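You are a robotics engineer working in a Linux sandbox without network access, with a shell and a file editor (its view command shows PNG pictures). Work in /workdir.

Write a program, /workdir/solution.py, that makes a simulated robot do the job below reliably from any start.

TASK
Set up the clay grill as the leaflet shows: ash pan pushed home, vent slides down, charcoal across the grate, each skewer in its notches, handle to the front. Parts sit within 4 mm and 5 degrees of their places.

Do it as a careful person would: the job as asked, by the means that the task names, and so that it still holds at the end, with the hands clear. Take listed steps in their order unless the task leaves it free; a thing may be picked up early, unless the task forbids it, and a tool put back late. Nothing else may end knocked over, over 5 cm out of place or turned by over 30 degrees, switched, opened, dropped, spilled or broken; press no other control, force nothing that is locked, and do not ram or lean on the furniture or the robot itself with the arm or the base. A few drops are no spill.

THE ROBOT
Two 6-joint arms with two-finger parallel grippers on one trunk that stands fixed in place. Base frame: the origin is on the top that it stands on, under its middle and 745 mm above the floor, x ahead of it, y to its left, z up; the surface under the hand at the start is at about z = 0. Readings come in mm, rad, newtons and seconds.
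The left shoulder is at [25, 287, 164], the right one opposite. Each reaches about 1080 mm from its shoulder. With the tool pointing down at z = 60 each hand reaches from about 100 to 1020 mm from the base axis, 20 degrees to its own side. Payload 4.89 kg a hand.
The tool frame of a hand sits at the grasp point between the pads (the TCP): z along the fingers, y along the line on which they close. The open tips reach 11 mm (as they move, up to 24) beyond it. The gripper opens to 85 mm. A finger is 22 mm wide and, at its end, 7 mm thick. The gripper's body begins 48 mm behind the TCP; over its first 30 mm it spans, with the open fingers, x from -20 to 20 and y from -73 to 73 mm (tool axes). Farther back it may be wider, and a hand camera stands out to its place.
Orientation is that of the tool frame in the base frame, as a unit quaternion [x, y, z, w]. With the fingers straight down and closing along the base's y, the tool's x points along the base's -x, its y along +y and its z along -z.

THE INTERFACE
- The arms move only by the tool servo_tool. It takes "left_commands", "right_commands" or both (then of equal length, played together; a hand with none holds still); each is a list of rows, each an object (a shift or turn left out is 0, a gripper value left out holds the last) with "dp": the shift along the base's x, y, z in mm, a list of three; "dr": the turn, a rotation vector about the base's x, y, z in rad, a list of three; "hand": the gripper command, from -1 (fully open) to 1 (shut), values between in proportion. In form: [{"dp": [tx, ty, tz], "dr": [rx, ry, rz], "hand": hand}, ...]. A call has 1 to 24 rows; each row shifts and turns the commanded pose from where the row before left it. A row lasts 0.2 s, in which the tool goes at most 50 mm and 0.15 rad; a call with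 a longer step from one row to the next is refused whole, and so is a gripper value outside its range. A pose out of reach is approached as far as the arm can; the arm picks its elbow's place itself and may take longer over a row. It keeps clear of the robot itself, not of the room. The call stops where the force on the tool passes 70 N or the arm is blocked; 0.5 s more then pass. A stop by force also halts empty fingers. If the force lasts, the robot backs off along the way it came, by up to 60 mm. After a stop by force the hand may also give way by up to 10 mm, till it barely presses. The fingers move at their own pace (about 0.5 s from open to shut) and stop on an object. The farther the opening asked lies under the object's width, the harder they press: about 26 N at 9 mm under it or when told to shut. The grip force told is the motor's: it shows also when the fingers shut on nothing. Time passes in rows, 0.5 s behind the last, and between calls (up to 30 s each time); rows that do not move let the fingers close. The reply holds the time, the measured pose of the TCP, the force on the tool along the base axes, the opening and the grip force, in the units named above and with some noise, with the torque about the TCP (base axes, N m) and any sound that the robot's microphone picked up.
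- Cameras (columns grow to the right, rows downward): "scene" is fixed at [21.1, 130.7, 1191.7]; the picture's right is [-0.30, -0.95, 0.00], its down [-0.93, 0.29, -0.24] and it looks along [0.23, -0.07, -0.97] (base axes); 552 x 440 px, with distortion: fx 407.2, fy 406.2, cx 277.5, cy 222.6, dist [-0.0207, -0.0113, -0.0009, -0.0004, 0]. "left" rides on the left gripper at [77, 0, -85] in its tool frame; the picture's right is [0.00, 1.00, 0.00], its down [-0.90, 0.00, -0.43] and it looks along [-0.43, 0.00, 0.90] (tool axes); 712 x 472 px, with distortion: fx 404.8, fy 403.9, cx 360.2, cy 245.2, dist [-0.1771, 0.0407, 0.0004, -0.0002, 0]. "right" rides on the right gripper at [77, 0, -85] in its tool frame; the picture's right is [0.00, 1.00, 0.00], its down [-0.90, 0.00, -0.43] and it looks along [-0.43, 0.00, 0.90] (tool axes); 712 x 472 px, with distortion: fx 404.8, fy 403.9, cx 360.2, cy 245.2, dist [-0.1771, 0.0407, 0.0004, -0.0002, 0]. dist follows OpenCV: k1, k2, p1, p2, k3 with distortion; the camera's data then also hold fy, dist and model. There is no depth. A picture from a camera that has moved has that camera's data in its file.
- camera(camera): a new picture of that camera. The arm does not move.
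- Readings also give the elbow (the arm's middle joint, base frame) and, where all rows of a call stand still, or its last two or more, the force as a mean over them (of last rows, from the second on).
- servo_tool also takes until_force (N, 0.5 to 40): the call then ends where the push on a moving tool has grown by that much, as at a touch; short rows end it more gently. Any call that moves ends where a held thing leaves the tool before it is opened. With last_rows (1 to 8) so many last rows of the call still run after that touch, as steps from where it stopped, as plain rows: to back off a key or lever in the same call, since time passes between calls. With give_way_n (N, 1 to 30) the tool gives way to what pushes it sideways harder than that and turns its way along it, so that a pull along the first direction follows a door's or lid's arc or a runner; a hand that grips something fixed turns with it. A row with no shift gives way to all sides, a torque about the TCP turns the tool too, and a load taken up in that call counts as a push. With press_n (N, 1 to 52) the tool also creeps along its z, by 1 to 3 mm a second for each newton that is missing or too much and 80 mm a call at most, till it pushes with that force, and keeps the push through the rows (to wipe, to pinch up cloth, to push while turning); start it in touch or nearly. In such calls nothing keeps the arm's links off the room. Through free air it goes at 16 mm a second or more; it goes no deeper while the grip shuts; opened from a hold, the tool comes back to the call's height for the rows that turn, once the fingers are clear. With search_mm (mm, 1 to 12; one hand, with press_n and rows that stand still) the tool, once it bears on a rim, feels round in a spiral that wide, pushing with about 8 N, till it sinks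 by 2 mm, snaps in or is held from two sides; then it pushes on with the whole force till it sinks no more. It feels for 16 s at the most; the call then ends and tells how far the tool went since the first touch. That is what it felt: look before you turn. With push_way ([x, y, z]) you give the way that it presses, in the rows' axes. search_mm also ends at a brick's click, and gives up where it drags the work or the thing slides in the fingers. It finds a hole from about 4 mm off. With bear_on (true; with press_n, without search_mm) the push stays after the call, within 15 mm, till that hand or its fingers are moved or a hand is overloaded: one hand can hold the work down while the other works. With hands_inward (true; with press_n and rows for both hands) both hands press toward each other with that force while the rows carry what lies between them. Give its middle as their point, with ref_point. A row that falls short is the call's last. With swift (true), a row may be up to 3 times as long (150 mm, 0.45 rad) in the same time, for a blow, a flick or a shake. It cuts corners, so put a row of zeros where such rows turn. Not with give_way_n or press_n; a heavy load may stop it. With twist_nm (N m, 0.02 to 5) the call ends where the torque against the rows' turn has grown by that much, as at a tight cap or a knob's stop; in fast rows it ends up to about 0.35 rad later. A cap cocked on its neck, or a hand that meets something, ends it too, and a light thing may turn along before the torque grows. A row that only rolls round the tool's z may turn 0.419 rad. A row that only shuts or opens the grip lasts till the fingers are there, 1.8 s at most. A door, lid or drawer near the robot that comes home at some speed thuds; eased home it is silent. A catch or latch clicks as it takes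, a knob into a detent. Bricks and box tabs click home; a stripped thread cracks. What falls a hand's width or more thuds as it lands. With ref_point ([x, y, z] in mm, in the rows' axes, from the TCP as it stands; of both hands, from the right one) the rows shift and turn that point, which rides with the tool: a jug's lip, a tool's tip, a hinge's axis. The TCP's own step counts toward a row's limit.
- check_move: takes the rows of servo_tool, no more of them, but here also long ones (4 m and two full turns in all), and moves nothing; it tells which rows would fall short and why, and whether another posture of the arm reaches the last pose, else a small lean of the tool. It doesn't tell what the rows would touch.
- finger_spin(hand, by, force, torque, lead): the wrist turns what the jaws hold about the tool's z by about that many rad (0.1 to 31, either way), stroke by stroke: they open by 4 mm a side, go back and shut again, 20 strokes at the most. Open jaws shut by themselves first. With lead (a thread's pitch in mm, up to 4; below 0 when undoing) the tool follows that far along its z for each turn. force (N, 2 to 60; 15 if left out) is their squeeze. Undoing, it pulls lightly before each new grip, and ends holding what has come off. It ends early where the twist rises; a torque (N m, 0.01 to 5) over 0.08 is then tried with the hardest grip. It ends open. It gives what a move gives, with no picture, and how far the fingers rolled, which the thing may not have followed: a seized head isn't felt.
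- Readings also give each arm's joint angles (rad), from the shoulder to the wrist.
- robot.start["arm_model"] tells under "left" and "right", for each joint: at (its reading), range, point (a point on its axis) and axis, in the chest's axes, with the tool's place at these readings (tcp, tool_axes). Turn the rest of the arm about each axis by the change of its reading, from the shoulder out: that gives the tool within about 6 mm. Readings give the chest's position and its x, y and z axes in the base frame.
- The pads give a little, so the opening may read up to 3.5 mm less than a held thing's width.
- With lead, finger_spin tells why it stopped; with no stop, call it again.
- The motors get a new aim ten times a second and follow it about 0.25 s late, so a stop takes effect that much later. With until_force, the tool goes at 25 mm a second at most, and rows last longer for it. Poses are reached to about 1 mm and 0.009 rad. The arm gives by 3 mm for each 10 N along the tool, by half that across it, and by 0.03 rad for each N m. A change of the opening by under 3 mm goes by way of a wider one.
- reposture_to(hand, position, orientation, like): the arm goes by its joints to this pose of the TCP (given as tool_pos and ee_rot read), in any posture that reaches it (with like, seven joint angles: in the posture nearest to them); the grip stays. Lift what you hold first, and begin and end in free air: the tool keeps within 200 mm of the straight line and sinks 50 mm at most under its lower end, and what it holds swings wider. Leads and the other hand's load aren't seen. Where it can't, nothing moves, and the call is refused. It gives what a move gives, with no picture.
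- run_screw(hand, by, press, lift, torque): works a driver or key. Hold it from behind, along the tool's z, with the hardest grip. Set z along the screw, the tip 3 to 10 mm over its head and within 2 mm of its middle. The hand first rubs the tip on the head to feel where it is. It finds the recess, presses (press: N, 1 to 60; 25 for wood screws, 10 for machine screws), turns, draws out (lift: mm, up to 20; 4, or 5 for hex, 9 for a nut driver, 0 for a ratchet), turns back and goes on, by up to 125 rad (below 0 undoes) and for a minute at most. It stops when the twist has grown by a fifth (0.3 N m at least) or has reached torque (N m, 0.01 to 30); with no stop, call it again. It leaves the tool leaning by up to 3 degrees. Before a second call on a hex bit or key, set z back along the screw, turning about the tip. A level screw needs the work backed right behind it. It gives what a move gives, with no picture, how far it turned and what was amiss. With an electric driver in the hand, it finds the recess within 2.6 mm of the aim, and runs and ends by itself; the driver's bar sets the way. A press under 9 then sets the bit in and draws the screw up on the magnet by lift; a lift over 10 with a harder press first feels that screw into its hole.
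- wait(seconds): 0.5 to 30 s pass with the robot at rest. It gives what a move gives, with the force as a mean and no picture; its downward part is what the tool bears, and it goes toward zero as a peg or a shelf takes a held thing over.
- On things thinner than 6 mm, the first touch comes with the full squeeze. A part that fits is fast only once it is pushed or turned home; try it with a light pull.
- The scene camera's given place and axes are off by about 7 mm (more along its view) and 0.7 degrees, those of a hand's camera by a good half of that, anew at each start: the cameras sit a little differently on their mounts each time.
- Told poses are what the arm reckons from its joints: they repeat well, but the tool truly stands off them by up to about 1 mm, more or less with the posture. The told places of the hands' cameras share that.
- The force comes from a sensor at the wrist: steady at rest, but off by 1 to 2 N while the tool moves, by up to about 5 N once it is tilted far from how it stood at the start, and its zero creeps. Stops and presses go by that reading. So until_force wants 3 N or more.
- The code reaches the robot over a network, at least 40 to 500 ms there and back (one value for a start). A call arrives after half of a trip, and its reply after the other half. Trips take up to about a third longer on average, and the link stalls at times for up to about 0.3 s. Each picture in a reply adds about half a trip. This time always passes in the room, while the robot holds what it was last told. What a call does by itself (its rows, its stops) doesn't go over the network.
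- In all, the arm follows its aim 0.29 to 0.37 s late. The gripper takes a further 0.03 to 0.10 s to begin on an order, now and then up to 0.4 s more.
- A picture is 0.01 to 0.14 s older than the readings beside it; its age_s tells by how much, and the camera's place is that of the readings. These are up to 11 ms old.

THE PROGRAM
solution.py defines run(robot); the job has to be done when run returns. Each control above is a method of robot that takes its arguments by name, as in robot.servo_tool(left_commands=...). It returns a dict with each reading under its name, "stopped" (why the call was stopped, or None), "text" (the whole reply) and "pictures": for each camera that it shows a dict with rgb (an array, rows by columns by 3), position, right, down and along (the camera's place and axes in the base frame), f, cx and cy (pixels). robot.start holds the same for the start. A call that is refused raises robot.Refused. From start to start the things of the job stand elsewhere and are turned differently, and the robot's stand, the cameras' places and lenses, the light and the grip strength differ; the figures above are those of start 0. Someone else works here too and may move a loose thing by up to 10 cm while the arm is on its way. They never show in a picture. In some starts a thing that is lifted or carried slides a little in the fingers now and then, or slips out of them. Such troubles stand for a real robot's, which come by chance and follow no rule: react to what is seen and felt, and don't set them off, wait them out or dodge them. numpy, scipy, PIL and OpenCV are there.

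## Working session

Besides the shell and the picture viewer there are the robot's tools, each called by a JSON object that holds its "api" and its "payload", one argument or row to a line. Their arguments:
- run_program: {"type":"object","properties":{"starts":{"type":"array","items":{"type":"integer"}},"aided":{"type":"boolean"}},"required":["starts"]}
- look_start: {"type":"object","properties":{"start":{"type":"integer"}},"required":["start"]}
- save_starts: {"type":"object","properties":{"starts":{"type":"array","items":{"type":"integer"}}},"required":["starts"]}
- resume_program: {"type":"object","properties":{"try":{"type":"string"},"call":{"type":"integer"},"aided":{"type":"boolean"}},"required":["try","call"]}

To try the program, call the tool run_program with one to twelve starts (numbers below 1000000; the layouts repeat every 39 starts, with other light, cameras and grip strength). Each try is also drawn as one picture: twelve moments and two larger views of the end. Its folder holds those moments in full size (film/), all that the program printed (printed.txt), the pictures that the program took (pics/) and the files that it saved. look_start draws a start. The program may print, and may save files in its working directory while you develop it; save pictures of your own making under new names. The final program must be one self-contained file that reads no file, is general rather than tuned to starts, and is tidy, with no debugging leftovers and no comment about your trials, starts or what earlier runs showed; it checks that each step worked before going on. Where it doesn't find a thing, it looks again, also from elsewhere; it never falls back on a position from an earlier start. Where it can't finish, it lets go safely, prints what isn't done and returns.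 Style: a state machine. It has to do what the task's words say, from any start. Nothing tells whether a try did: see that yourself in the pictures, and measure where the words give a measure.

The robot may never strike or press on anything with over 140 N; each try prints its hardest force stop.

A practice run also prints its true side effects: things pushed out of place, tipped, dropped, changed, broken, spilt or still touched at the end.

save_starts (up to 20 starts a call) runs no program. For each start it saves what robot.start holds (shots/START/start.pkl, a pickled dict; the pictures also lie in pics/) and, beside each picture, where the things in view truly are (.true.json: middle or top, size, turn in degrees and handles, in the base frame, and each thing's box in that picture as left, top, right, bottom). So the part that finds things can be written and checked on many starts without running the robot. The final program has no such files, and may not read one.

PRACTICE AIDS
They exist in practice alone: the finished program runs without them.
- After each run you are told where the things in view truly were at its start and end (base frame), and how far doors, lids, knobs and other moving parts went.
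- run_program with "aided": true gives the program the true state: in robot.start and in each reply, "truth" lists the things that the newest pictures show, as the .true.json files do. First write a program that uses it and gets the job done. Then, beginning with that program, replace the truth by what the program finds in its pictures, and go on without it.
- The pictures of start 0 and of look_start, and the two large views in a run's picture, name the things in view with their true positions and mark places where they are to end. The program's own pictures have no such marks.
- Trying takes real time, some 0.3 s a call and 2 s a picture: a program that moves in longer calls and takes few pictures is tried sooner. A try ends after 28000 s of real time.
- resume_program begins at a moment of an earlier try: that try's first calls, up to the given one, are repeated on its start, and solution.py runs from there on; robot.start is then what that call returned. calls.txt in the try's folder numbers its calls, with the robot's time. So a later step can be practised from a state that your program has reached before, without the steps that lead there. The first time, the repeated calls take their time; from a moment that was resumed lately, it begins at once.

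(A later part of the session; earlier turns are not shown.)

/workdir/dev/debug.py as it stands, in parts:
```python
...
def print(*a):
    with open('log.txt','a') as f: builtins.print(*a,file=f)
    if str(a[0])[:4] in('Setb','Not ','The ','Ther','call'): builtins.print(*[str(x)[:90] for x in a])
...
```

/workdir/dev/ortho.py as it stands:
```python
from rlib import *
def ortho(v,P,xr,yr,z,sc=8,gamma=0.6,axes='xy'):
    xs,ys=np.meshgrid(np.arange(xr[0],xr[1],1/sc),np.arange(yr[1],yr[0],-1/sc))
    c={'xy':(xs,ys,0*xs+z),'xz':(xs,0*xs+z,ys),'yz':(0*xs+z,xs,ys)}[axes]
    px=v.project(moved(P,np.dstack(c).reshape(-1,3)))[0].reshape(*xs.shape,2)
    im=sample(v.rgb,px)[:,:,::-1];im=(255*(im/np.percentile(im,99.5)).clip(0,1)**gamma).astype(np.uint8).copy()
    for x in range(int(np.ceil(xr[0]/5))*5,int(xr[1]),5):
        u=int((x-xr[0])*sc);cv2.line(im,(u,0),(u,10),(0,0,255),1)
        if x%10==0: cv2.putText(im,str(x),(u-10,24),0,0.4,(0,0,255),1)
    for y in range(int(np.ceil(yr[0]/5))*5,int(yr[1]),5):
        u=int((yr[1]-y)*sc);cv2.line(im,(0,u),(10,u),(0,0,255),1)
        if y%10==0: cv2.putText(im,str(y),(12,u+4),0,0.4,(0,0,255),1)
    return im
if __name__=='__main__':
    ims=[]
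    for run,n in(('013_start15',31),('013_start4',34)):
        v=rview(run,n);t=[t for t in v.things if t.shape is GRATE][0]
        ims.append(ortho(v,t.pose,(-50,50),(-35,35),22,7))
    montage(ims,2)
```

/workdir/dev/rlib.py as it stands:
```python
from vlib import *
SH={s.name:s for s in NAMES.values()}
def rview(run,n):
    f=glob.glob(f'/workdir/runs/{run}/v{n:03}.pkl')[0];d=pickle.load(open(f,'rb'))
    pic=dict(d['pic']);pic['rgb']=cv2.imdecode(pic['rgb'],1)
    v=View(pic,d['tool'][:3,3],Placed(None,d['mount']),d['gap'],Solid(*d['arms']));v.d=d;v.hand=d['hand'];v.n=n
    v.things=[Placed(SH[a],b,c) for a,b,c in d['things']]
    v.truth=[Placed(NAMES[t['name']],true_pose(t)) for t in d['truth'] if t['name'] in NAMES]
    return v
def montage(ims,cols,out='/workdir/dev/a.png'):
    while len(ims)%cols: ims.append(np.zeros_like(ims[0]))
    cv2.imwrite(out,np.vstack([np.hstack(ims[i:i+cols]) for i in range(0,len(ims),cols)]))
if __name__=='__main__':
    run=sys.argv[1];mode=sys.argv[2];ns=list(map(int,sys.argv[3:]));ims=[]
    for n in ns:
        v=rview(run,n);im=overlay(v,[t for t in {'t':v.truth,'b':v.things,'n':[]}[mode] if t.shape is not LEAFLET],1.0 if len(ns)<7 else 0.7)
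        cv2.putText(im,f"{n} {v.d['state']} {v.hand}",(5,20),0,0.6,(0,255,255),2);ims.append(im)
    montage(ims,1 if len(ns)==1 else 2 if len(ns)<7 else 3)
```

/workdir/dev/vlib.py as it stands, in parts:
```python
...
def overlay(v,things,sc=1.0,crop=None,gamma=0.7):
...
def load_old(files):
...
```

{"api": "run_program", "payload": {
  "starts": [18,5,15],
  "aided": true
}}

```text
start 18: the program ran to its end; ended at 406 s after 228 calls; force stops 0; side effects: none; picture: runs/016_start18/film.png
truly, at the start (base frame, mm): clay grill middle [503.0, 34.0, 58.0], turned -96.0 degrees; ash pan middle [268.0, 47.0, 15.0], turned -107.0 degrees; fire grate middle [215.0, 311.0, 11.0], turned -85.0 degrees; charcoal log middle [349.0, -111.0, 18.0], turned -56.0 degrees; charcoal log middle [90.0, -59.0, 18.0], turned 17.0 degrees; charcoal log middle [245.0, -339.0, 18.0], turned 171.0 degrees; vent slide middle [252.0, -93.0, 22.0], turned -99.0 degrees; vent slide middle [442.0, -172.0, 22.0], turned 103.0 degrees; rim frame middle [399.0, 327.0, 13.0], turned -84.0 degrees; notched bar middle [564.0, 356.0, 8.0], turned -84.0 degrees; notched bar middle [720.0, -314.0, 8.0], turned 101.0 degrees; dumpling skewer middle [468.0, -354.0, 18.0], turned 76.0 degrees; leek skewer middle [437.0, -399.0, 16.0], turned -104.0 degrees; meatball skewer middle [462.0, -298.0, 18.0], turned -104.0 degrees; leaflet middle [699.0, 280.0, 133.0], turned -90.0 degrees; square dish middle [451.0, -349.0, 6.0], turned -104.0 degrees
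truly, at the end (base frame, mm): clay grill middle [503.0, 34.0, 58.0], turned -96.0 degrees; ash pan middle [478.0, 36.0, 41.0], turned -96.0 degrees; fire grate middle [215.0, 311.0, 11.0], turned -85.0 degrees; charcoal log middle [349.0, -111.0, 18.0], turned -56.0 degrees; charcoal log middle [90.0, -59.0, 18.0], turned 17.0 degrees; charcoal log middle [245.0, -339.0, 18.0], turned 171.0 degrees; vent slide middle [252.0, -93.0, 22.0], turned -99.0 degrees; vent slide middle [442.0, -172.0, 22.0], turned 103.0 degrees; rim frame middle [502.0, 34.0, 116.0], turned -96.0 degrees; notched bar middle [557.0, 29.0, 127.0], turned -96.0 degrees; notched bar middle [448.0, 40.0, 127.0], turned 84.0 degrees; dumpling skewer middle [493.0, 102.0, 130.0], turned -96.0 degrees; leek skewer middle [486.0, 35.0, 130.0], turned -96.0 degrees; meatball skewer middle [479.0, -29.0, 130.0], turned -96.0 degrees
The grill is set up.
calls 228 pics 55 time 406.0 cpu 27.383783646

start 5: the program ran to its end; ended at 426 s after 243 calls; force stops 0; side effects: none; picture: runs/016_start5/film.png
truly, at the start (base frame, mm): clay grill middle [477.0, 42.0, 58.0], turned -90.0 degrees; ash pan middle [303.0, 18.0, 15.0], turned -176.0 degrees; fire grate middle [283.0, 392.0, 11.0], turned 102.0 degrees; charcoal log middle [283.0, -177.0, 18.0], turned 39.0 degrees; charcoal log middle [195.0, -290.0, 18.0], turned 112.0 degrees; charcoal log middle [277.0, -405.0, 18.0], turned 79.0 degrees; vent slide middle [387.0, -151.0, 22.0], turned -122.0 degrees; vent slide middle [550.0, -133.0, 22.0], turned 179.0 degrees; rim frame middle [444.0, 331.0, 13.0], turned -91.0 degrees; notched bar middle [557.0, 330.0, 8.0], turned -90.0 degrees; notched bar middle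 [610.0, -131.0, 8.0], turned -91.0 degrees; dumpling skewer middle [443.0, -330.0, 18.0], turned -85.0 degrees; leek skewer middle [447.0, -381.0, 16.0], turned -85.0 degrees; meatball skewer middle [439.0, -278.0, 18.0], turned -85.0 degrees; leaflet middle [683.0, 258.0, 133.0], turned -92.0 degrees; square dish middle [444.0, -330.0, 6.0], turned -85.0 degrees
truly, at the end (base frame, mm): clay grill middle [477.0, 42.0, 58.0], turned -90.0 degrees; ash pan middle [451.0, 42.0, 41.0], turned -90.0 degrees; fire grate middle [283.0, 392.0, 11.0], turned 102.0 degrees; charcoal log middle [283.0, -177.0, 18.0], turned 39.0 degrees; charcoal log middle [195.0, -290.0, 18.0], turned 112.0 degrees; charcoal log middle [277.0, -405.0, 18.0], turned 79.0 degrees; vent slide middle [387.0, -151.0, 22.0], turned -122.0 degrees; vent slide middle [550.0, -133.0, 22.0], turned 179.0 degrees; rim frame middle [478.0, 42.0, 116.0], turned -90.0 degrees; notched bar middle [534.0, 42.0, 127.0], turned -90.0 degrees; notched bar middle [423.0, 42.0, 127.0], turned -90.0 degrees; dumpling skewer middle [462.0, 109.0, 130.0], turned -90.0 degrees; leek skewer middle [463.0, 41.0, 130.0], turned -90.0 degrees; meatball skewer middle [460.0, -23.0, 130.0], turned -90.0 degrees
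Setback: the left hand stopped on its way: stopped in row 2 (left hand): the held thing left the to
The grill is set up.
calls 243 pics 57 time 426.1 cpu 29.970531141

start 15: the program ran to its end; ended at 490 s after 272 calls; force stops 0; side effects: kg bar1 is still touched; picture: runs/016_start15/film.png
truly, at the start (base frame, mm): clay grill middle [419.0, 96.0, 58.0], turned -90.0 degrees; ash pan middle [243.0, 118.0, 15.0], turned -84.0 degrees; fire grate middle [245.0, 368.0, 11.0], turned -94.0 degrees; charcoal log middle [256.0, -13.0, 18.0], turned -91.0 degrees; charcoal log middle [150.0, -62.0, 18.0], turned 167.0 degrees; charcoal log middle [197.0, -166.0, 18.0], turned 129.0 degrees; vent slide middle [325.0, -142.0, 22.0], turned -94.0 degrees; vent slide middle [487.0, -116.0, 22.0], turned 100.0 degrees; rim frame middle [402.0, 423.0, 13.0], turned -87.0 degrees; notched bar middle [507.0, 380.0, 8.0], turned -90.0 degrees; notched bar middle [610.0, -102.0, 8.0], turned 69.0 degrees; dumpling skewer middle [395.0, -308.0, 18.0], turned -86.0 degrees; leek skewer middle [399.0, -360.0, 16.0], turned -86.0 degrees; meatball skewer middle [392.0, -256.0, 18.0], turned -86.0 degrees; leaflet middle [642.0, 327.0, 133.0], turned -90.0 degrees; square dish middle [397.0, -308.0, 6.0], turned -86.0 degrees
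truly, at the end (base frame, mm): clay grill middle [419.0, 96.0, 58.0], turned -90.0 degrees; ash pan middle [393.0, 95.0, 41.0], turned -89.0 degrees; fire grate middle [245.0, 368.0, 11.0], turned -94.0 degrees; charcoal log middle [256.0, -13.0, 18.0], turned -91.0 degrees; charcoal log middle [150.0, -62.0, 18.0], turned 167.0 degrees; charcoal log middle [197.0, -166.0, 18.0], turned 129.0 degrees; vent slide middle [325.0, -142.0, 22.0], turned -94.0 degrees; vent slide middle [487.0, -116.0, 22.0], turned 100.0 degrees; rim frame middle [418.0, 95.0, 116.0], turned -89.0 degrees; notched bar middle [507.0, 380.0, 8.0], turned -90.0 degrees; notched bar middle [405.0, -493.0, 447.0], turned 145.0 degrees; dumpling skewer middle [395.0, -308.0, 18.0], turned -86.0 degrees; leek skewer middle [399.0, -360.0, 16.0], turned -86.0 degrees; meatball skewer middle [392.0, -256.0, 18.0], turned -86.0 degrees
Setback: the notched bar has slid too far in the fingers
Setback: the notched bar stays 4 mm short of its place
Setback: the notched bar stays 4 mm short of its place
Setback: the notched bar stays 4 mm short of its place
Setback: the notched bar stays 4 mm short of its place
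Setback: the notched bar stays 4 mm short of its place
Setback: the notched bar stays 4 mm short of its place
Setback: the notched bar stays 4 mm short of its place
Not done: back bar, front bar, dumpling skewer, leek skewer, meatball skewer
calls 272 pics 31 time 489.8 cpu 23.596971652
```

```bash
cd /workdir/runs; cut -c1-200 016_start18/log.txt | tail -n +2 | grep -v "fit v.*clay grill"; echo; grep -A22 "PLAN notched" 016_start15/log.txt | cut -c1-200 | head -36; grep -B12 Setback 016_start5/log.txt | cut -c1-200
```

```text
[33 t=66] PLAN ash pan at [268.1  47.5   0. ] -> ash pan left lean 30 x [-0.   0.9  0.5] open 29.6 cost 4.5 cpu 1.3
    fit v[15] ash pan s=0.98 last=[0.98, 297.42] d=[ 0.7 -0.1  0.3] r=[0.  0.  0.1] vs truth [1.  0.4 0.3] yaw 0.3 tilt 0.0/0
    fit v[15, 16] ash pan s=0.98 last=[0.98, 282.74] d=[ 0.1 -0.   0.1] r=[ 0.  0. -0.] vs truth [1.1 0.3 0.4] yaw 0.3 tilt 0.0/0
    gap 8.2 force [ 0.4 -1.4 -2.1]
    fit v[17] ash pan held s=0.89 last=[0.89, 277.8] d=[-2.7 -0.1  4.5] r=[-0.2 -4.2 -0.1] vs truth [ 1.1 -0.3  0.5] yaw -0.3 tilt 4.2/4
    fit v[17] grill s=0.00 last=[0.0, 0.0] d=[0. 0. 0.] r=[0. 0. 0.] vs truth [-0.2 -0.2  4.8] yaw -0.1 tilt 0.0/0
    fit v[18] ash pan held s=0.91 last=[0.91, 277.8] d=[-0.   0.1  0. ] r=[0.1 0.  0.1] vs truth [0.7 0.2 0.8] yaw -0.3 tilt 0.2/0
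    fit v[18] grill s=0.00 last=[0.0, 0.0] d=[0. 0. 0.] r=[0. 0. 0.] vs truth [-0.2 -0.2  4.8] yaw -0.1 tilt 0.0/0
      stop: stopped in row 8 (left hand): touch [-0.2 -1.2  0. ] at [0.8 0.  0.5] [ 0.   0.1 -0.2] []
    seated off [0.8 0.  0.5] [ 0.   0.1 -0.2] force [-0.2 -1.2  0. ] tries 0
    fit v[19, 20] grill s=0.90 last=[0.89, 287.0] d=[ 0.  -0.3  0. ] r=[0.  0.  0.1] vs truth [-0.2 -0.5  4.8] yaw -0.0 tilt 0.0/0
    fit v[19, 20] ash pan s=0.97 last=[0.97, 291.63] d=[-0.3 -0.3 -0.1] r=[-0.   0.  -0.1] vs truth [ 0.1 -0.3 -0.1] yaw -0.2 tilt 0.0/0
    VERIFY ash pan [ 0.4 -0.2  0.5] [-0.  -0.  -0.1] g
[62 t=127] PLAN rim frame at [398.  328.1   0. ] -> rim frame right lean 0 x [-1.  0. -0.] open 44 cost 7.4 cpu 0.2
    fit v[21] rim frame s=0.98 last=[0.98, 536.48] d=[ 0.2 -1.2  0.3] r=[ 0.   0.  -0.1] vs truth [-0.8 -0.1 -0.2] yaw -0.2 tilt 0.0/0
    fit v[21, 22] rim frame s=0.99 last=[0.99, 372.13] d=[ 0.1 -0.   0.4] r=[ 0.  0. -0.] vs truth [-0.7 -0.2  0.1] yaw -0.2 tilt 0.0/0
    gap 21.8 force [-0.3 -0.8 -4.4]
    fit v[23] rim frame held s=0.98 last=[0.98, 134.0] d=[-0.2 -0.1 -0.1] r=[ 0.  -0.2  0.1] vs truth [-0.2 -0.   0.6] yaw 0.0 tilt 0.3/0
    fit v[23] grill s=0.94 last=[0.94, 95.0] d=[-1.3 -0.2  0. ] r=[ 0.   0.  -0.2] vs truth [-1.5 -0.7  4.8] yaw -0.2 tilt 0.0/0
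      stop: stopped in row 9 (right hand): touch [ 0.9 -0.2 -1.9] at [-0.5  0.8  7.6] [ 0.1 -0.   0.2] []
    seated off [-0.5  0.8  7.6] [ 0.1 -0.   0.2] force [ 0.9 -0.2 -1.9] tries 0
    fit v[24, 25] grill s=0.98 last=[0.98, 152.0] d=[0.5 0.1 0. ] r=[ 0.  0. -0.] vs truth [-1.  -0.6  4.8] yaw -0.2 tilt 0.0/0
    fit v[24, 25] rim frame s=0.98 last=[0.98, 239.0] d=[-0.3  0.3  1. ] r=[-0.1  0.5  0.2] vs truth [-0.1 -0.3  0.5] yaw -0.1 tilt 0.5/0
    VERIFY rim frame [-0.3 -0.3  1.6] [-0.4 -0.1  0.2] g
[87 t=174] PLAN notched bar at [563.2 356.4   0. ] -> back bar left lean 25 x [ 0.9 -0.   0.4] open 30 cost 7.0 cpu 0.8
    fit v[26] notched bar s=0.99 last=[0.99, 344.52] d=[ 0.3 -0.5  0.3] r=[0. 0. 0.] vs truth [-0.6 -0.   0.3] yaw -0.1 tilt 0.0/0
    fit v[26, 27] notched bar s=0.99 last=[0.97, 201.84] d=[ 0.1 -0.2 -0. ] r=[ 0.  0. -0.] vs truth [-0.4 -0.2  0.3] yaw -0.1 tilt 0.0/0
    gap 12.1 force [ 0.4  0.6 -0.4]
    fit v[28] notched bar held s=0.94 last=[0.94, 85.27] d=[ 0.3  0.  -0.1] r=[ 0.2  0.1 -0.1] vs truth [0.2 0.4 1.6] yaw -0.0 tilt 0.2/0
    fit v[28] rim frame s=0.96 last=[0.96, 144.47] d=[1.  0.1 0. ] r=[ 0.  -0.   0.2] vs truth [ 0.8 -0.1  0.5] yaw 0.1 tilt 0.5/0
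      stop: stopped in row 7 (left hand): touch [0.2 1.  1.8] at [ 0.4 -0.   3.5] [-0.1 -0.4 -0.1] []
    not seated, try 1
    fit v[29] notched bar held s=0.93 last=[0.93, 82.6] d=[-0.6  0.   1.2] r=[-0.4  0.7  0. ] vs truth [-0.2 -0.3  0.7] yaw -0.1 tilt 0.9/0
    fit v[29] rim frame s=0.95 last=[0.95, 144.47] d=[ 0.1 -0.2  0. ] r=[ 0.  -0.   0.1] vs truth [ 0.9 -0.4  0.5] yaw 0.2 tilt 0.5/0
      stop: stopped in row 7 (left hand): touch [0.2 0.3 1.3] at [-0.8 -0.2  2.1] [ 0.   0.4 -0. ] []
    seated off [-0.8 -0.2  2.1] [ 0.   0.4 -0. ] force [0.2 0.3 1.3] tries 1
    fit v[30, 31] rim frame s=0.98 last=[0.98, 297.0] d=[-0.5  0.4  0. ] r=[-0.   0.  -0.2] vs truth [0.4 0.1 0.5] yaw 0.0 tilt 0.5/0
    fit v[30, 31] notched bar s=0.98 last=[0.97, 263.83] d=[0.3 0.7 2. ] r=[-0.2 -0.8  0.2] vs truth [0.3 0.1 1. ] yaw 0.2 tilt 0.9/0
    VERIFY back bar [-1.3 -0.1  2.7] [ 0.9 -0.1  0.4] g
[117 t=221] PLAN notched bar at [ 719.  -314.4    0. ] -> front bar right lean 25 x [ 0.9 -0.   0.4] open 30 cost 9.5 cpu 0.4
    fit v[32] notched bar s=0.99 last=[0.99, 343.4] d=[0.4 0.1 0.4] r=[ 0.   0.  -0.1] vs truth [-0.6 -0.4  0.4] yaw -0.5 tilt 0.0/0
    fit v[32, 33] notched bar s=0.99 last=[0.98, 217.03] d=[ 0.2 -0.   0.3] r=[ 0.  0. -0.] vs truth [-0.4 -0.4  0.6] yaw -0.5 tilt 0.0/0
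    gap 12.1 force [-0.4  0.1 -1.8]
    fit v[34] notched bar held s=0.95 last=[0.95, 120.13] d=[-0.5  0.4  2.4] r=[-2.2  1.6 -0.7] vs truth [-0.3 -1.   0.6] yaw -0.5 tilt 2.6/1
    fit v[34] rim frame s=0.97 last=[0.97, 153.38] d=[-0.2 -0.6  0. ] r=[ 0. -0.  0.] vs truth [ 0.2 -0.6  0.5] yaw 0.1 tilt 0.5/0
    fit v[35] notched bar held s=0.95 last=[0.95, 119.54] d=[ 0.   0.1 -0. ] r=[-0.3 -0.  -0.1] vs truth [-0.4 -0.6 -0.1] yaw 0.0 tilt 0.4/2
    fit v[35] rim frame s=0.96 last=[0.96, 110.37] d=[0.2 0.  0. ] r=[-0.  0. -0.] vs truth [ 0.4 -0.6  0.5] yaw 0.0 tilt 0.5/0
      stop: stopped in row 8 (right hand): touch [-1.1  1.1  1.1] at [-0.1  0.6  1.3] [ 0.1  0.2 -0. ] []
    seated off [-0.1  0.6  1.3] [ 0.1  0.2 -0. ] force [-1.1  1.1  1.1] tries 0
    fit v[36, 37] rim frame s=0.98 last=[0.98, 298.39] d=[-0.2  0.2  0. ] r=[-0.  -0.  -0.1] vs truth [ 0.2 -0.4  0.5] yaw -0.1 tilt 0.5/0
    fit v[36, 37] notched bar s=0.98 last=[0.98, 310.83] d=[0.1 0.  2.2] r=[-0.   0.5  0.1] vs truth [-0.4 -0.5  1.2] yaw 0.0 tilt 0.5/0
    VERIFY front bar [-0.2 -0.3  2.9] [-0.5 -0.1  0.3] g
[144 t=263] PLAN dumpling skewer at [ 451.  -350.2   19.3] -> dumpling skewer right lean 20 x [-0.   0.9  0.3] open 22 cost 8.1 cpu 0.6
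    fit v[38] dumpling skewer s=0.96 last=[0.96, 89.16] d=[ 0.5 -0.1  0.2] r=[0. 0. 0.] vs truth [-0.4 -0.2  1.5] yaw 0.3 tilt 0.0/0
    fit v[38, 39] dumpling skewer s=0.97 last=[0.94, 81.87] d=[0.1 0.2 0.2] r=[0.  0.  0.1] vs truth [-0.3  0.   1.7] yaw 0.4 tilt 0.0/0
    gap 3.5 force [ 0.8 -0.6 -1.1]
    fit v[40] dumpling skewer held s=0.94 last=[0.94, 56.0] d=[-0.8  0.2 -0.5] r=[-0.6  0.9 -0.1] vs truth [-1.3  0.   1.4] yaw -0.1 tilt 0.7/0
    fit v[40] rim frame s=0.99 last=[0.99, 208.33] d=[-0.4 -0.   0. ] r=[0.  0.  0.1] vs truth [-0.2 -0.4  0.5] yaw -0.0 tilt 0.5/0
      stop: stopped in row 8 (right hand): touch [ 0.  -0.5  3.3] at [-0.1  0.1 -0.1] [0.  0.1 0. ] []
    seated off [-0.1  0.1 -0.1] [0.  0.1 0. ] force [ 0.  -0.5  3.3] tries 0
    fit v[41, 42] rim frame s=0.99 last=[0.98, 293.0] d=[0.3 0.1 0. ] r=[-0.  -0.  -0.1] vs truth [ 0.1 -0.4  0.5] yaw -0.1 tilt 0.5/0
    fit v[41, 42] dumpling skewer s=0.91 last=[0.91, 108.0] d=[-0.3  0.6  1.6] r=[-0.6  0.1  0.1] vs truth [-0.7 -0.4  1.6] yaw 0.0 tilt 0.6/23
    VERIFY dumpling skewer [-0.9 -0.9  2.3] [-0.  -0.6  0.3] g
[168 t=299] PLAN leek skewer at [ 452.4 -403.2   16.5] -> leek skewer left lean 10 x [-0.   1.   0.2] open 22 cost 7.0 cpu 0.8
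    fit v[43] leek skewer s=0.96 last=[0.96, 86.62] d=[0.4 0.3 0.3] r=[0. 0. 0.] vs truth [-0.2  0.   0.8] yaw -0.0 tilt 0.0/0
    fit v[43, 44] leek skewer s=0.98 last=[0.96, 76.0] d=[ 0.4 -0.1 -0. ] r=[0. 0. 0.] vs truth [ 0.2 -0.1  0.8] yaw -0.0 tilt 0.0/0
    gap 3.1 force [-0.2 -1.4 -0.9]
    fit v[45] leek skewer held s=0.87 last=[0.87, 44.0] d=[-4.2 -0.1  5.6] r=[0.7 1.  0.1] vs truth [-1.7  0.5 -5.6] yaw -0.3 tilt 1.0/0
    fit v[45] rim frame s=0.97 last=[0.97, 189.0] d=[0.3 0.6 0. ] r=[0.  0.  0.1] vs truth [0.4 0.3 0.5] yaw 0.1 tilt 0.5/0
    fit v[46] leek skewer held s=0.78 last=[0.78, 50.0] d=[2.7 0.  0.1] r=[-0.1  0.3  0. ] vs truth [-0.   0.4 -5.3] yaw -0.4 tilt 0.4/1
    fit v[46] rim frame s=0.97 last=[0.97, 191.0] d=[-0. -0.  0.] r=[ 0. -0. -0.] vs truth [0.3 0.2 0.5] yaw 0.1 tilt 0.5/0
    fit v[47] leek skewer held s=0.88 last=[0.88, 50.0] d=[-1.4  0.  -0.1] r=[-0.8 -0.2 -0.2] vs truth [-0.4  0.2 -5. ] yaw 0.2 tilt 0.7/1
    fit v[47] rim frame s=0.97 last=[0.97, 195.0] d=[0.2 0.3 0. ] r=[ 0. -0.  0.] vs truth [0.5 0.6 0.5] yaw 0.1 tilt 0.5/0
    seated off [ 0.5 -0.3 -1.9] [ 0.  -0.3  0. ] force [-0.6 -0.5 -0.2] tries 0
    fit v[48, 49] rim frame s=0.98 last=[0.98, 288.0] d=[ 0.1 -0.4  0. ] r=[0. 0. 0.] vs truth [0.6 0.2 0.5] yaw 0.1 tilt 0.5/0
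    fit v[48, 49] leek skewer s=0.87 last=[0.81, 104.0] d=[ 0.7 -0.5 -0.1] r=[-0.5 -0.4  0.3] vs truth [-0.2  0.3 -0.2] yaw 0.4 tilt 0.7/23
    VERIFY leek skewer [0.1 0.4 0.6] [ 0.4 -0.5  0.5] g
[201 t=364] PLAN meatball skewer at [ 477.7 -302.2   19.6] -> meatball skewer left lean 20 x [-0.   0.9  0.3] open 22 cost 4.3 cpu 1.3
    fit v[50] meatball skewer s=0.97 last=[0.97, 87.26] d=[ 0.3 -0.1  0.1] r=[ 0.   0.  -0.1] vs truth [-0.  -0.3  1.8] yaw -0.1 tilt 0.0/0
    fit v[50, 51] meatball skewer s=0.98 last=[0.96, 78.0] d=[-0.   0.2  0.2] r=[0. 0. 0.] vs truth [-0.1 -0.   2. ] yaw -0.0 tilt 0.0/0
    gap 3.1 force [-0.1 -1.  -1.3]
    fit v[52] meatball skewer held s=0.83 last=[0.83, 50.0] d=[0.3 0.1 3.9] r=[ 0.3 -1.2  0.4] vs truth [ 0.1  0.  -2.3] yaw -0.6 tilt 1.3/0
    fit v[52] rim frame s=0.94 last=[0.94, 87.41] d=[-0.2  0.4  0. ] r=[-0.  0. -0.] vs truth [0.4 0.5 0.5] yaw 0.1 tilt 0.5/0
    fit v[53] meatball skewer held s=0.82 last=[0.82, 50.0] d=[ 0.1  0.  -0.4] r=[-0.2  0.6 -0.1] vs truth [ 0.1 -0.4 -1.7] yaw -0.1 tilt 0.5/2
    fit v[53] rim frame s=0.95 last=[0.95, 95.39] d=[-0.1 -0.5  0. ] r=[-0. -0. -0.] vs truth [0.4 0.  0.5] yaw 0.0 tilt 0.5/0
    seated off [ 0.9 -0.3 -0.8] [ 0.2  0.1 -0.2] force [ 0.1 -1.   2. ] tries 0
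    fit v[54, 55] rim frame s=0.99 last=[0.99, 297.0] d=[0.1 0.1 0. ] r=[ 0. -0.  0.] vs truth [0.4 0.1 0.5] yaw 0.1 tilt 0.5/0
    fit v[54, 55] meatball skewer s=0.93 last=[0.89, 108.0] d=[-0.9  1.4  1.9] r=[-0.5 -0.7  0.3] vs truth [-0.8  0.5  1.7] yaw 0.4 tilt 0.8/67
    VERIFY meatball skewer [-1.6 -1.1  2.5] [ 0.7 -0.4  0.5] g
The grill is set up.
calls 228 pics 55 time 406.0 cpu 27.383783646

[85 t=174] PLAN notched bar at [ 610.4 -102.2    0. ] -> back bar right lean 25 x [ 0.9 -0.   0.4] open 30 cost 7.6 cpu 1.2
    fit v[25] notched bar s=0.98 last=[0.98, 333.33] d=[0.1 0.5 0.9] r=[0.  0.  0.2] vs truth [0.4 0.3 0.9] yaw 0.5 tilt 0.0/0
    fit v[25, 26] notched bar s=0.98 last=[0.97, 207.88] d=[ 0.2 -0.3  0.2] r=[ 0.   0.  -0.1] vs truth [0.6 0.1 1.1] yaw 0.4 tilt 0.0/0
    gap 11.9 force [ 0.8  1.  -2. ]
    fit v[27] notched bar held s=0.95 last=[0.95, 122.5] d=[ 0.5  0.7 -1.4] r=[-2.3 -0.2 -1. ] vs truth [ 0.3 -0.1  1.4] yaw 0.5 tilt 2.8/1
    fit v[27] rim frame s=0.97 last=[0.97, 146.41] d=[ 0. -0.  0.] r=[-0.  -0.   0.2] vs truth [0.4 0.6 1.3] yaw -0.2 tilt 0.3/0
    fit v[28] notched bar held s=0.95 last=[0.95, 122.51] d=[ 0.   0.1 -0. ] r=[-0.3 -0.  -0.1] vs truth [0.8 0.1 2.3] yaw 0.0 tilt 0.5/2
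    fit v[28] rim frame s=0.97 last=[0.97, 193.41] d=[0. 0. 0.] r=[-0.  0. -0.] vs truth [0.4 0.6 1.3] yaw -0.2 tilt 0.3/0
      stop: stopped in row 7 (right hand): touch [ 0.2  0.7 -0.1] at [ 0.6 -0.1  2.9] [ 0.  -0.1  0. ] []
    not seated, try 1
    fit v[29] notched bar held s=0.95 last=[0.95, 122.51] d=[-0. -0. -0.] r=[-0.  -0.1  0. ] vs truth [ 0.  -0.4  1.8] yaw -0.2 tilt 0.1/3
    fit v[29] rim frame s=0.97 last=[0.97, 193.42] d=[-0.2  0.2  0. ] r=[0. 0. 0.] vs truth [0.3 0.8 1.3] yaw -0.2 tilt 0.3/0
      stop: stopped in row 7 (right hand): touch [ 0.4  1.1 -0.2] at [-0.2  0.2  2.8] [ 0.  -0.1 -0. ] []
    not seated, try 2
    fit v[30] notched bar held s=0.95 last=[0.95, 122.44] d=[ 0.  0. -0.] r=[ 0. -0.  0.] vs truth [-0.1 -0.1  2.1] yaw -0.1 tilt 0.1/3
    fit v[30] rim frame s=0.97 last=[0.97, 191.41] d=[-0.1 -0.   0. ] r=[ 0.  -0.  -0.1] vs truth [0.2 0.8 1.3] yaw -0.2 tilt 0.3/0
      stop: stopped in row 7 (right hand): touch [ 0.5  1.5 -0.3] at [1.1 0.2 2.6] [0.4 0.3 0. ] []
    not seated, try 3
    fit v[31] notched bar held s=0.93 last=[0.93, 122.61] d=[ 0.9 -0.2 -3.3] r=[ 0.1 -1.8  0.2] vs truth [ 0.7 -0.4  5.1] yaw -0.2 tilt 1.6/3
    fit v[31] rim frame s=0.97 last=[0.97, 194.42] d=[ 0.2 -0.3  0. ] r=[-0.   0.   0.1] vs truth [0.3 0.5 1.3] yaw -0.2 tilt 0.3/0
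Setback: the notched bar has slid too far in the fingers
      stop: stopped in row 7 (right hand): touch [ 0.8  1.2 -0.3] at [ 0.7 -0.3  4.3] [0.3 0.2 0.2] []
    not seated, try 1
    fit v[22] rim frame held s=0.96 last=[0.96, 132.21] d=[ 0.2 -0.3  0.1] r=[-0.1  0.   0.1] vs truth [-0.4 -1.   0.5] yaw 0.0 tilt 0.1/0
    fit v[22] grill s=0.97 last=[0.97, 98.0] d=[1.  1.1 0. ] r=[ 0.   0.  -0.2] vs truth [ 0.6 -0.5  4.8] yaw -0.1 tilt 0.0/0
      stop: stopped in row 7 (left hand): touch [-2.  -0.1 -1.5] at [0.4 0.4 9. ] [-0.4 -0.1  0.1] []
    seated off [0.4 0.4 9. ] [-0.4 -0.1  0.1] force [-2.  -0.1 -1.5] tries 0
    fit v[23, 24] grill s=0.99 last=[0.98, 152.0] d=[-0.4 -0.2  0. ] r=[ 0.  0. -0.] vs truth [ 0.3 -0.7  4.8] yaw -0.1 tilt 0.0/0
    fit v[23, 24] rim frame s=0.99 last=[0.98, 242.0] d=[0.9 0.2 0.9] r=[-0.1 -0.1  0.1] vs truth [ 0.2 -0.5  0.4] yaw -0.1 tilt 0.2/0
    VERIFY rim frame [-0.2  0.9  1.6] [ 0.1 -0.1  0.1] g
[84 t=171] PLAN notched bar at [557.4 330.    0. ] -> back bar left lean 25 x [ 0.9 -0.   0.4] open 30 cost 8.1 cpu 0.9
    fit v[25] notched bar s=0.99 last=[0.99, 345.98] d=[-0.2 -0.1  0.5] r=[0. 0. 0.] vs truth [ 0.3 -0.1  0.5] yaw 0.0 tilt 0.0/0
    fit v[25, 26] notched bar s=0.99 last=[0.97, 214.4] d=[-0.1 -0.2  0.1] r=[0. 0. 0.] vs truth [ 0.1 -0.2  0.6] yaw 0.1 tilt 0.0/0
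    gap 0.0 force [-1.6  0.5 -0.7]
      stop: stopped in row 2 (left hand): the held thing left the tool; the commanded pose is now the measured one [-1.1 -1.   0. ] at [-289.6   24.6  -95.2] [0.4 0.2 0.3] []
Setback: the left hand stopped on its way: stopped in row 2 (left hand): the held thing left the tool; the commanded pose is now the measured one
```

View /workdir/runs/016_start18/film.png

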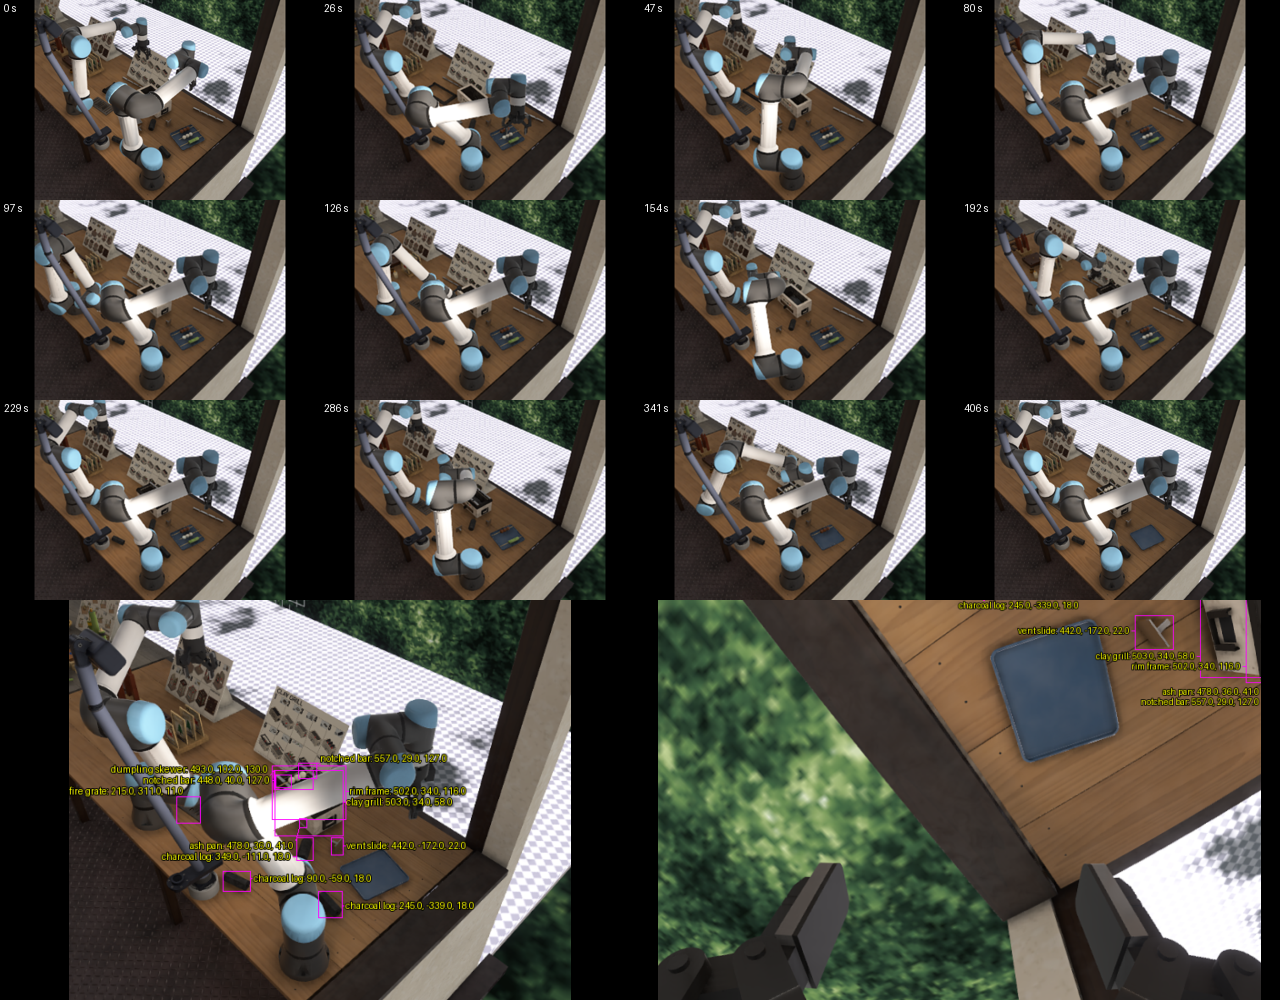

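```bash
cd /workdir/dev
OMP_NUM_THREADS=1 python3 - <<'E'
from ortho import *
v=rview('016_start18',55)
for t in v.d['truth']: print(t['name'],t['centre'],t['size'],t['foot_top_z'],t['tilt'],[k for k in t if k not in('name','centre','size','foot_top_z','tilt','yaw')])
V,M,T=load_old([(f'/workdir/runs/005_start1/{n}.pkl','right') for n in('slide_19','slide_20','slide_21')])
montage([overlay(rview('016_start18',55),[],1.0),overlay(rview('016_start18',28),[],1.0)]+[cv2.imread(f'/workdir/runs/005_start1/slide_{n}.png')[::-1,::-1] for n in(20,21)],2)
E
```

```text
clay grill [503.0, 34.0, 58.0] [266.0, 135.0, 115.0] [0.0, 115.0] 0 []
ash pan [478.0, 36.0, 41.0] [160.0, 144.0, 30.0] [26.0, 56.0] 0 []
fire grate [215.0, 311.0, 11.0] [210.0, 96.0, 22.0] [0.0, 22.0] 0 []
charcoal log [349.0, -111.0, 18.0] [41.0, 84.0, 36.0] [0.0, 36.0] 0 []
charcoal log [90.0, -59.0, 18.0] [41.0, 84.0, 36.0] [0.0, 36.0] 0 []
charcoal log [245.0, -339.0, 18.0] [41.0, 84.0, 36.0] [0.0, 36.0] 0 []
vent slide [252.0, -93.0, 22.0] [30.0, 50.0, 44.0] [0.0, 44.0] 0 []
vent slide [442.0, -172.0, 22.0] [30.0, 50.0, 44.0] [0.0, 44.0] 0 []
rim frame [502.0, 34.0, 116.0] [258.0, 143.0, 25.0] [103.0, 128.0] 0 []
notched bar [557.0, 29.0, 127.0] [246.0, 12.0, 16.0] [119.0, 135.0] 0 []
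notched bar [448.0, 40.0, 127.0] [246.0, 12.0, 16.0] [119.0, 135.0] 0 []
dumpling skewer [493.0, 102.0, 130.0] [26.0, 177.0, 26.0] [112.0, 147.0] 23 []
leek skewer [486.0, 35.0, 130.0] [22.0, 177.0, 22.0] [116.0, 144.0] 23 []
meatball skewer [479.0, -29.0, 130.0] [26.0, 177.0, 26.0] [112.0, 147.0] 67 []
square dish [451.0, -349.0, 6.0] [165.0, 185.0, 11.0] [0.0, 11.0] 0 []
leaflet [699.0, 280.0, 133.0] [420.0, 193.0, 265.0] [0.0, 265.0] 0 []
```

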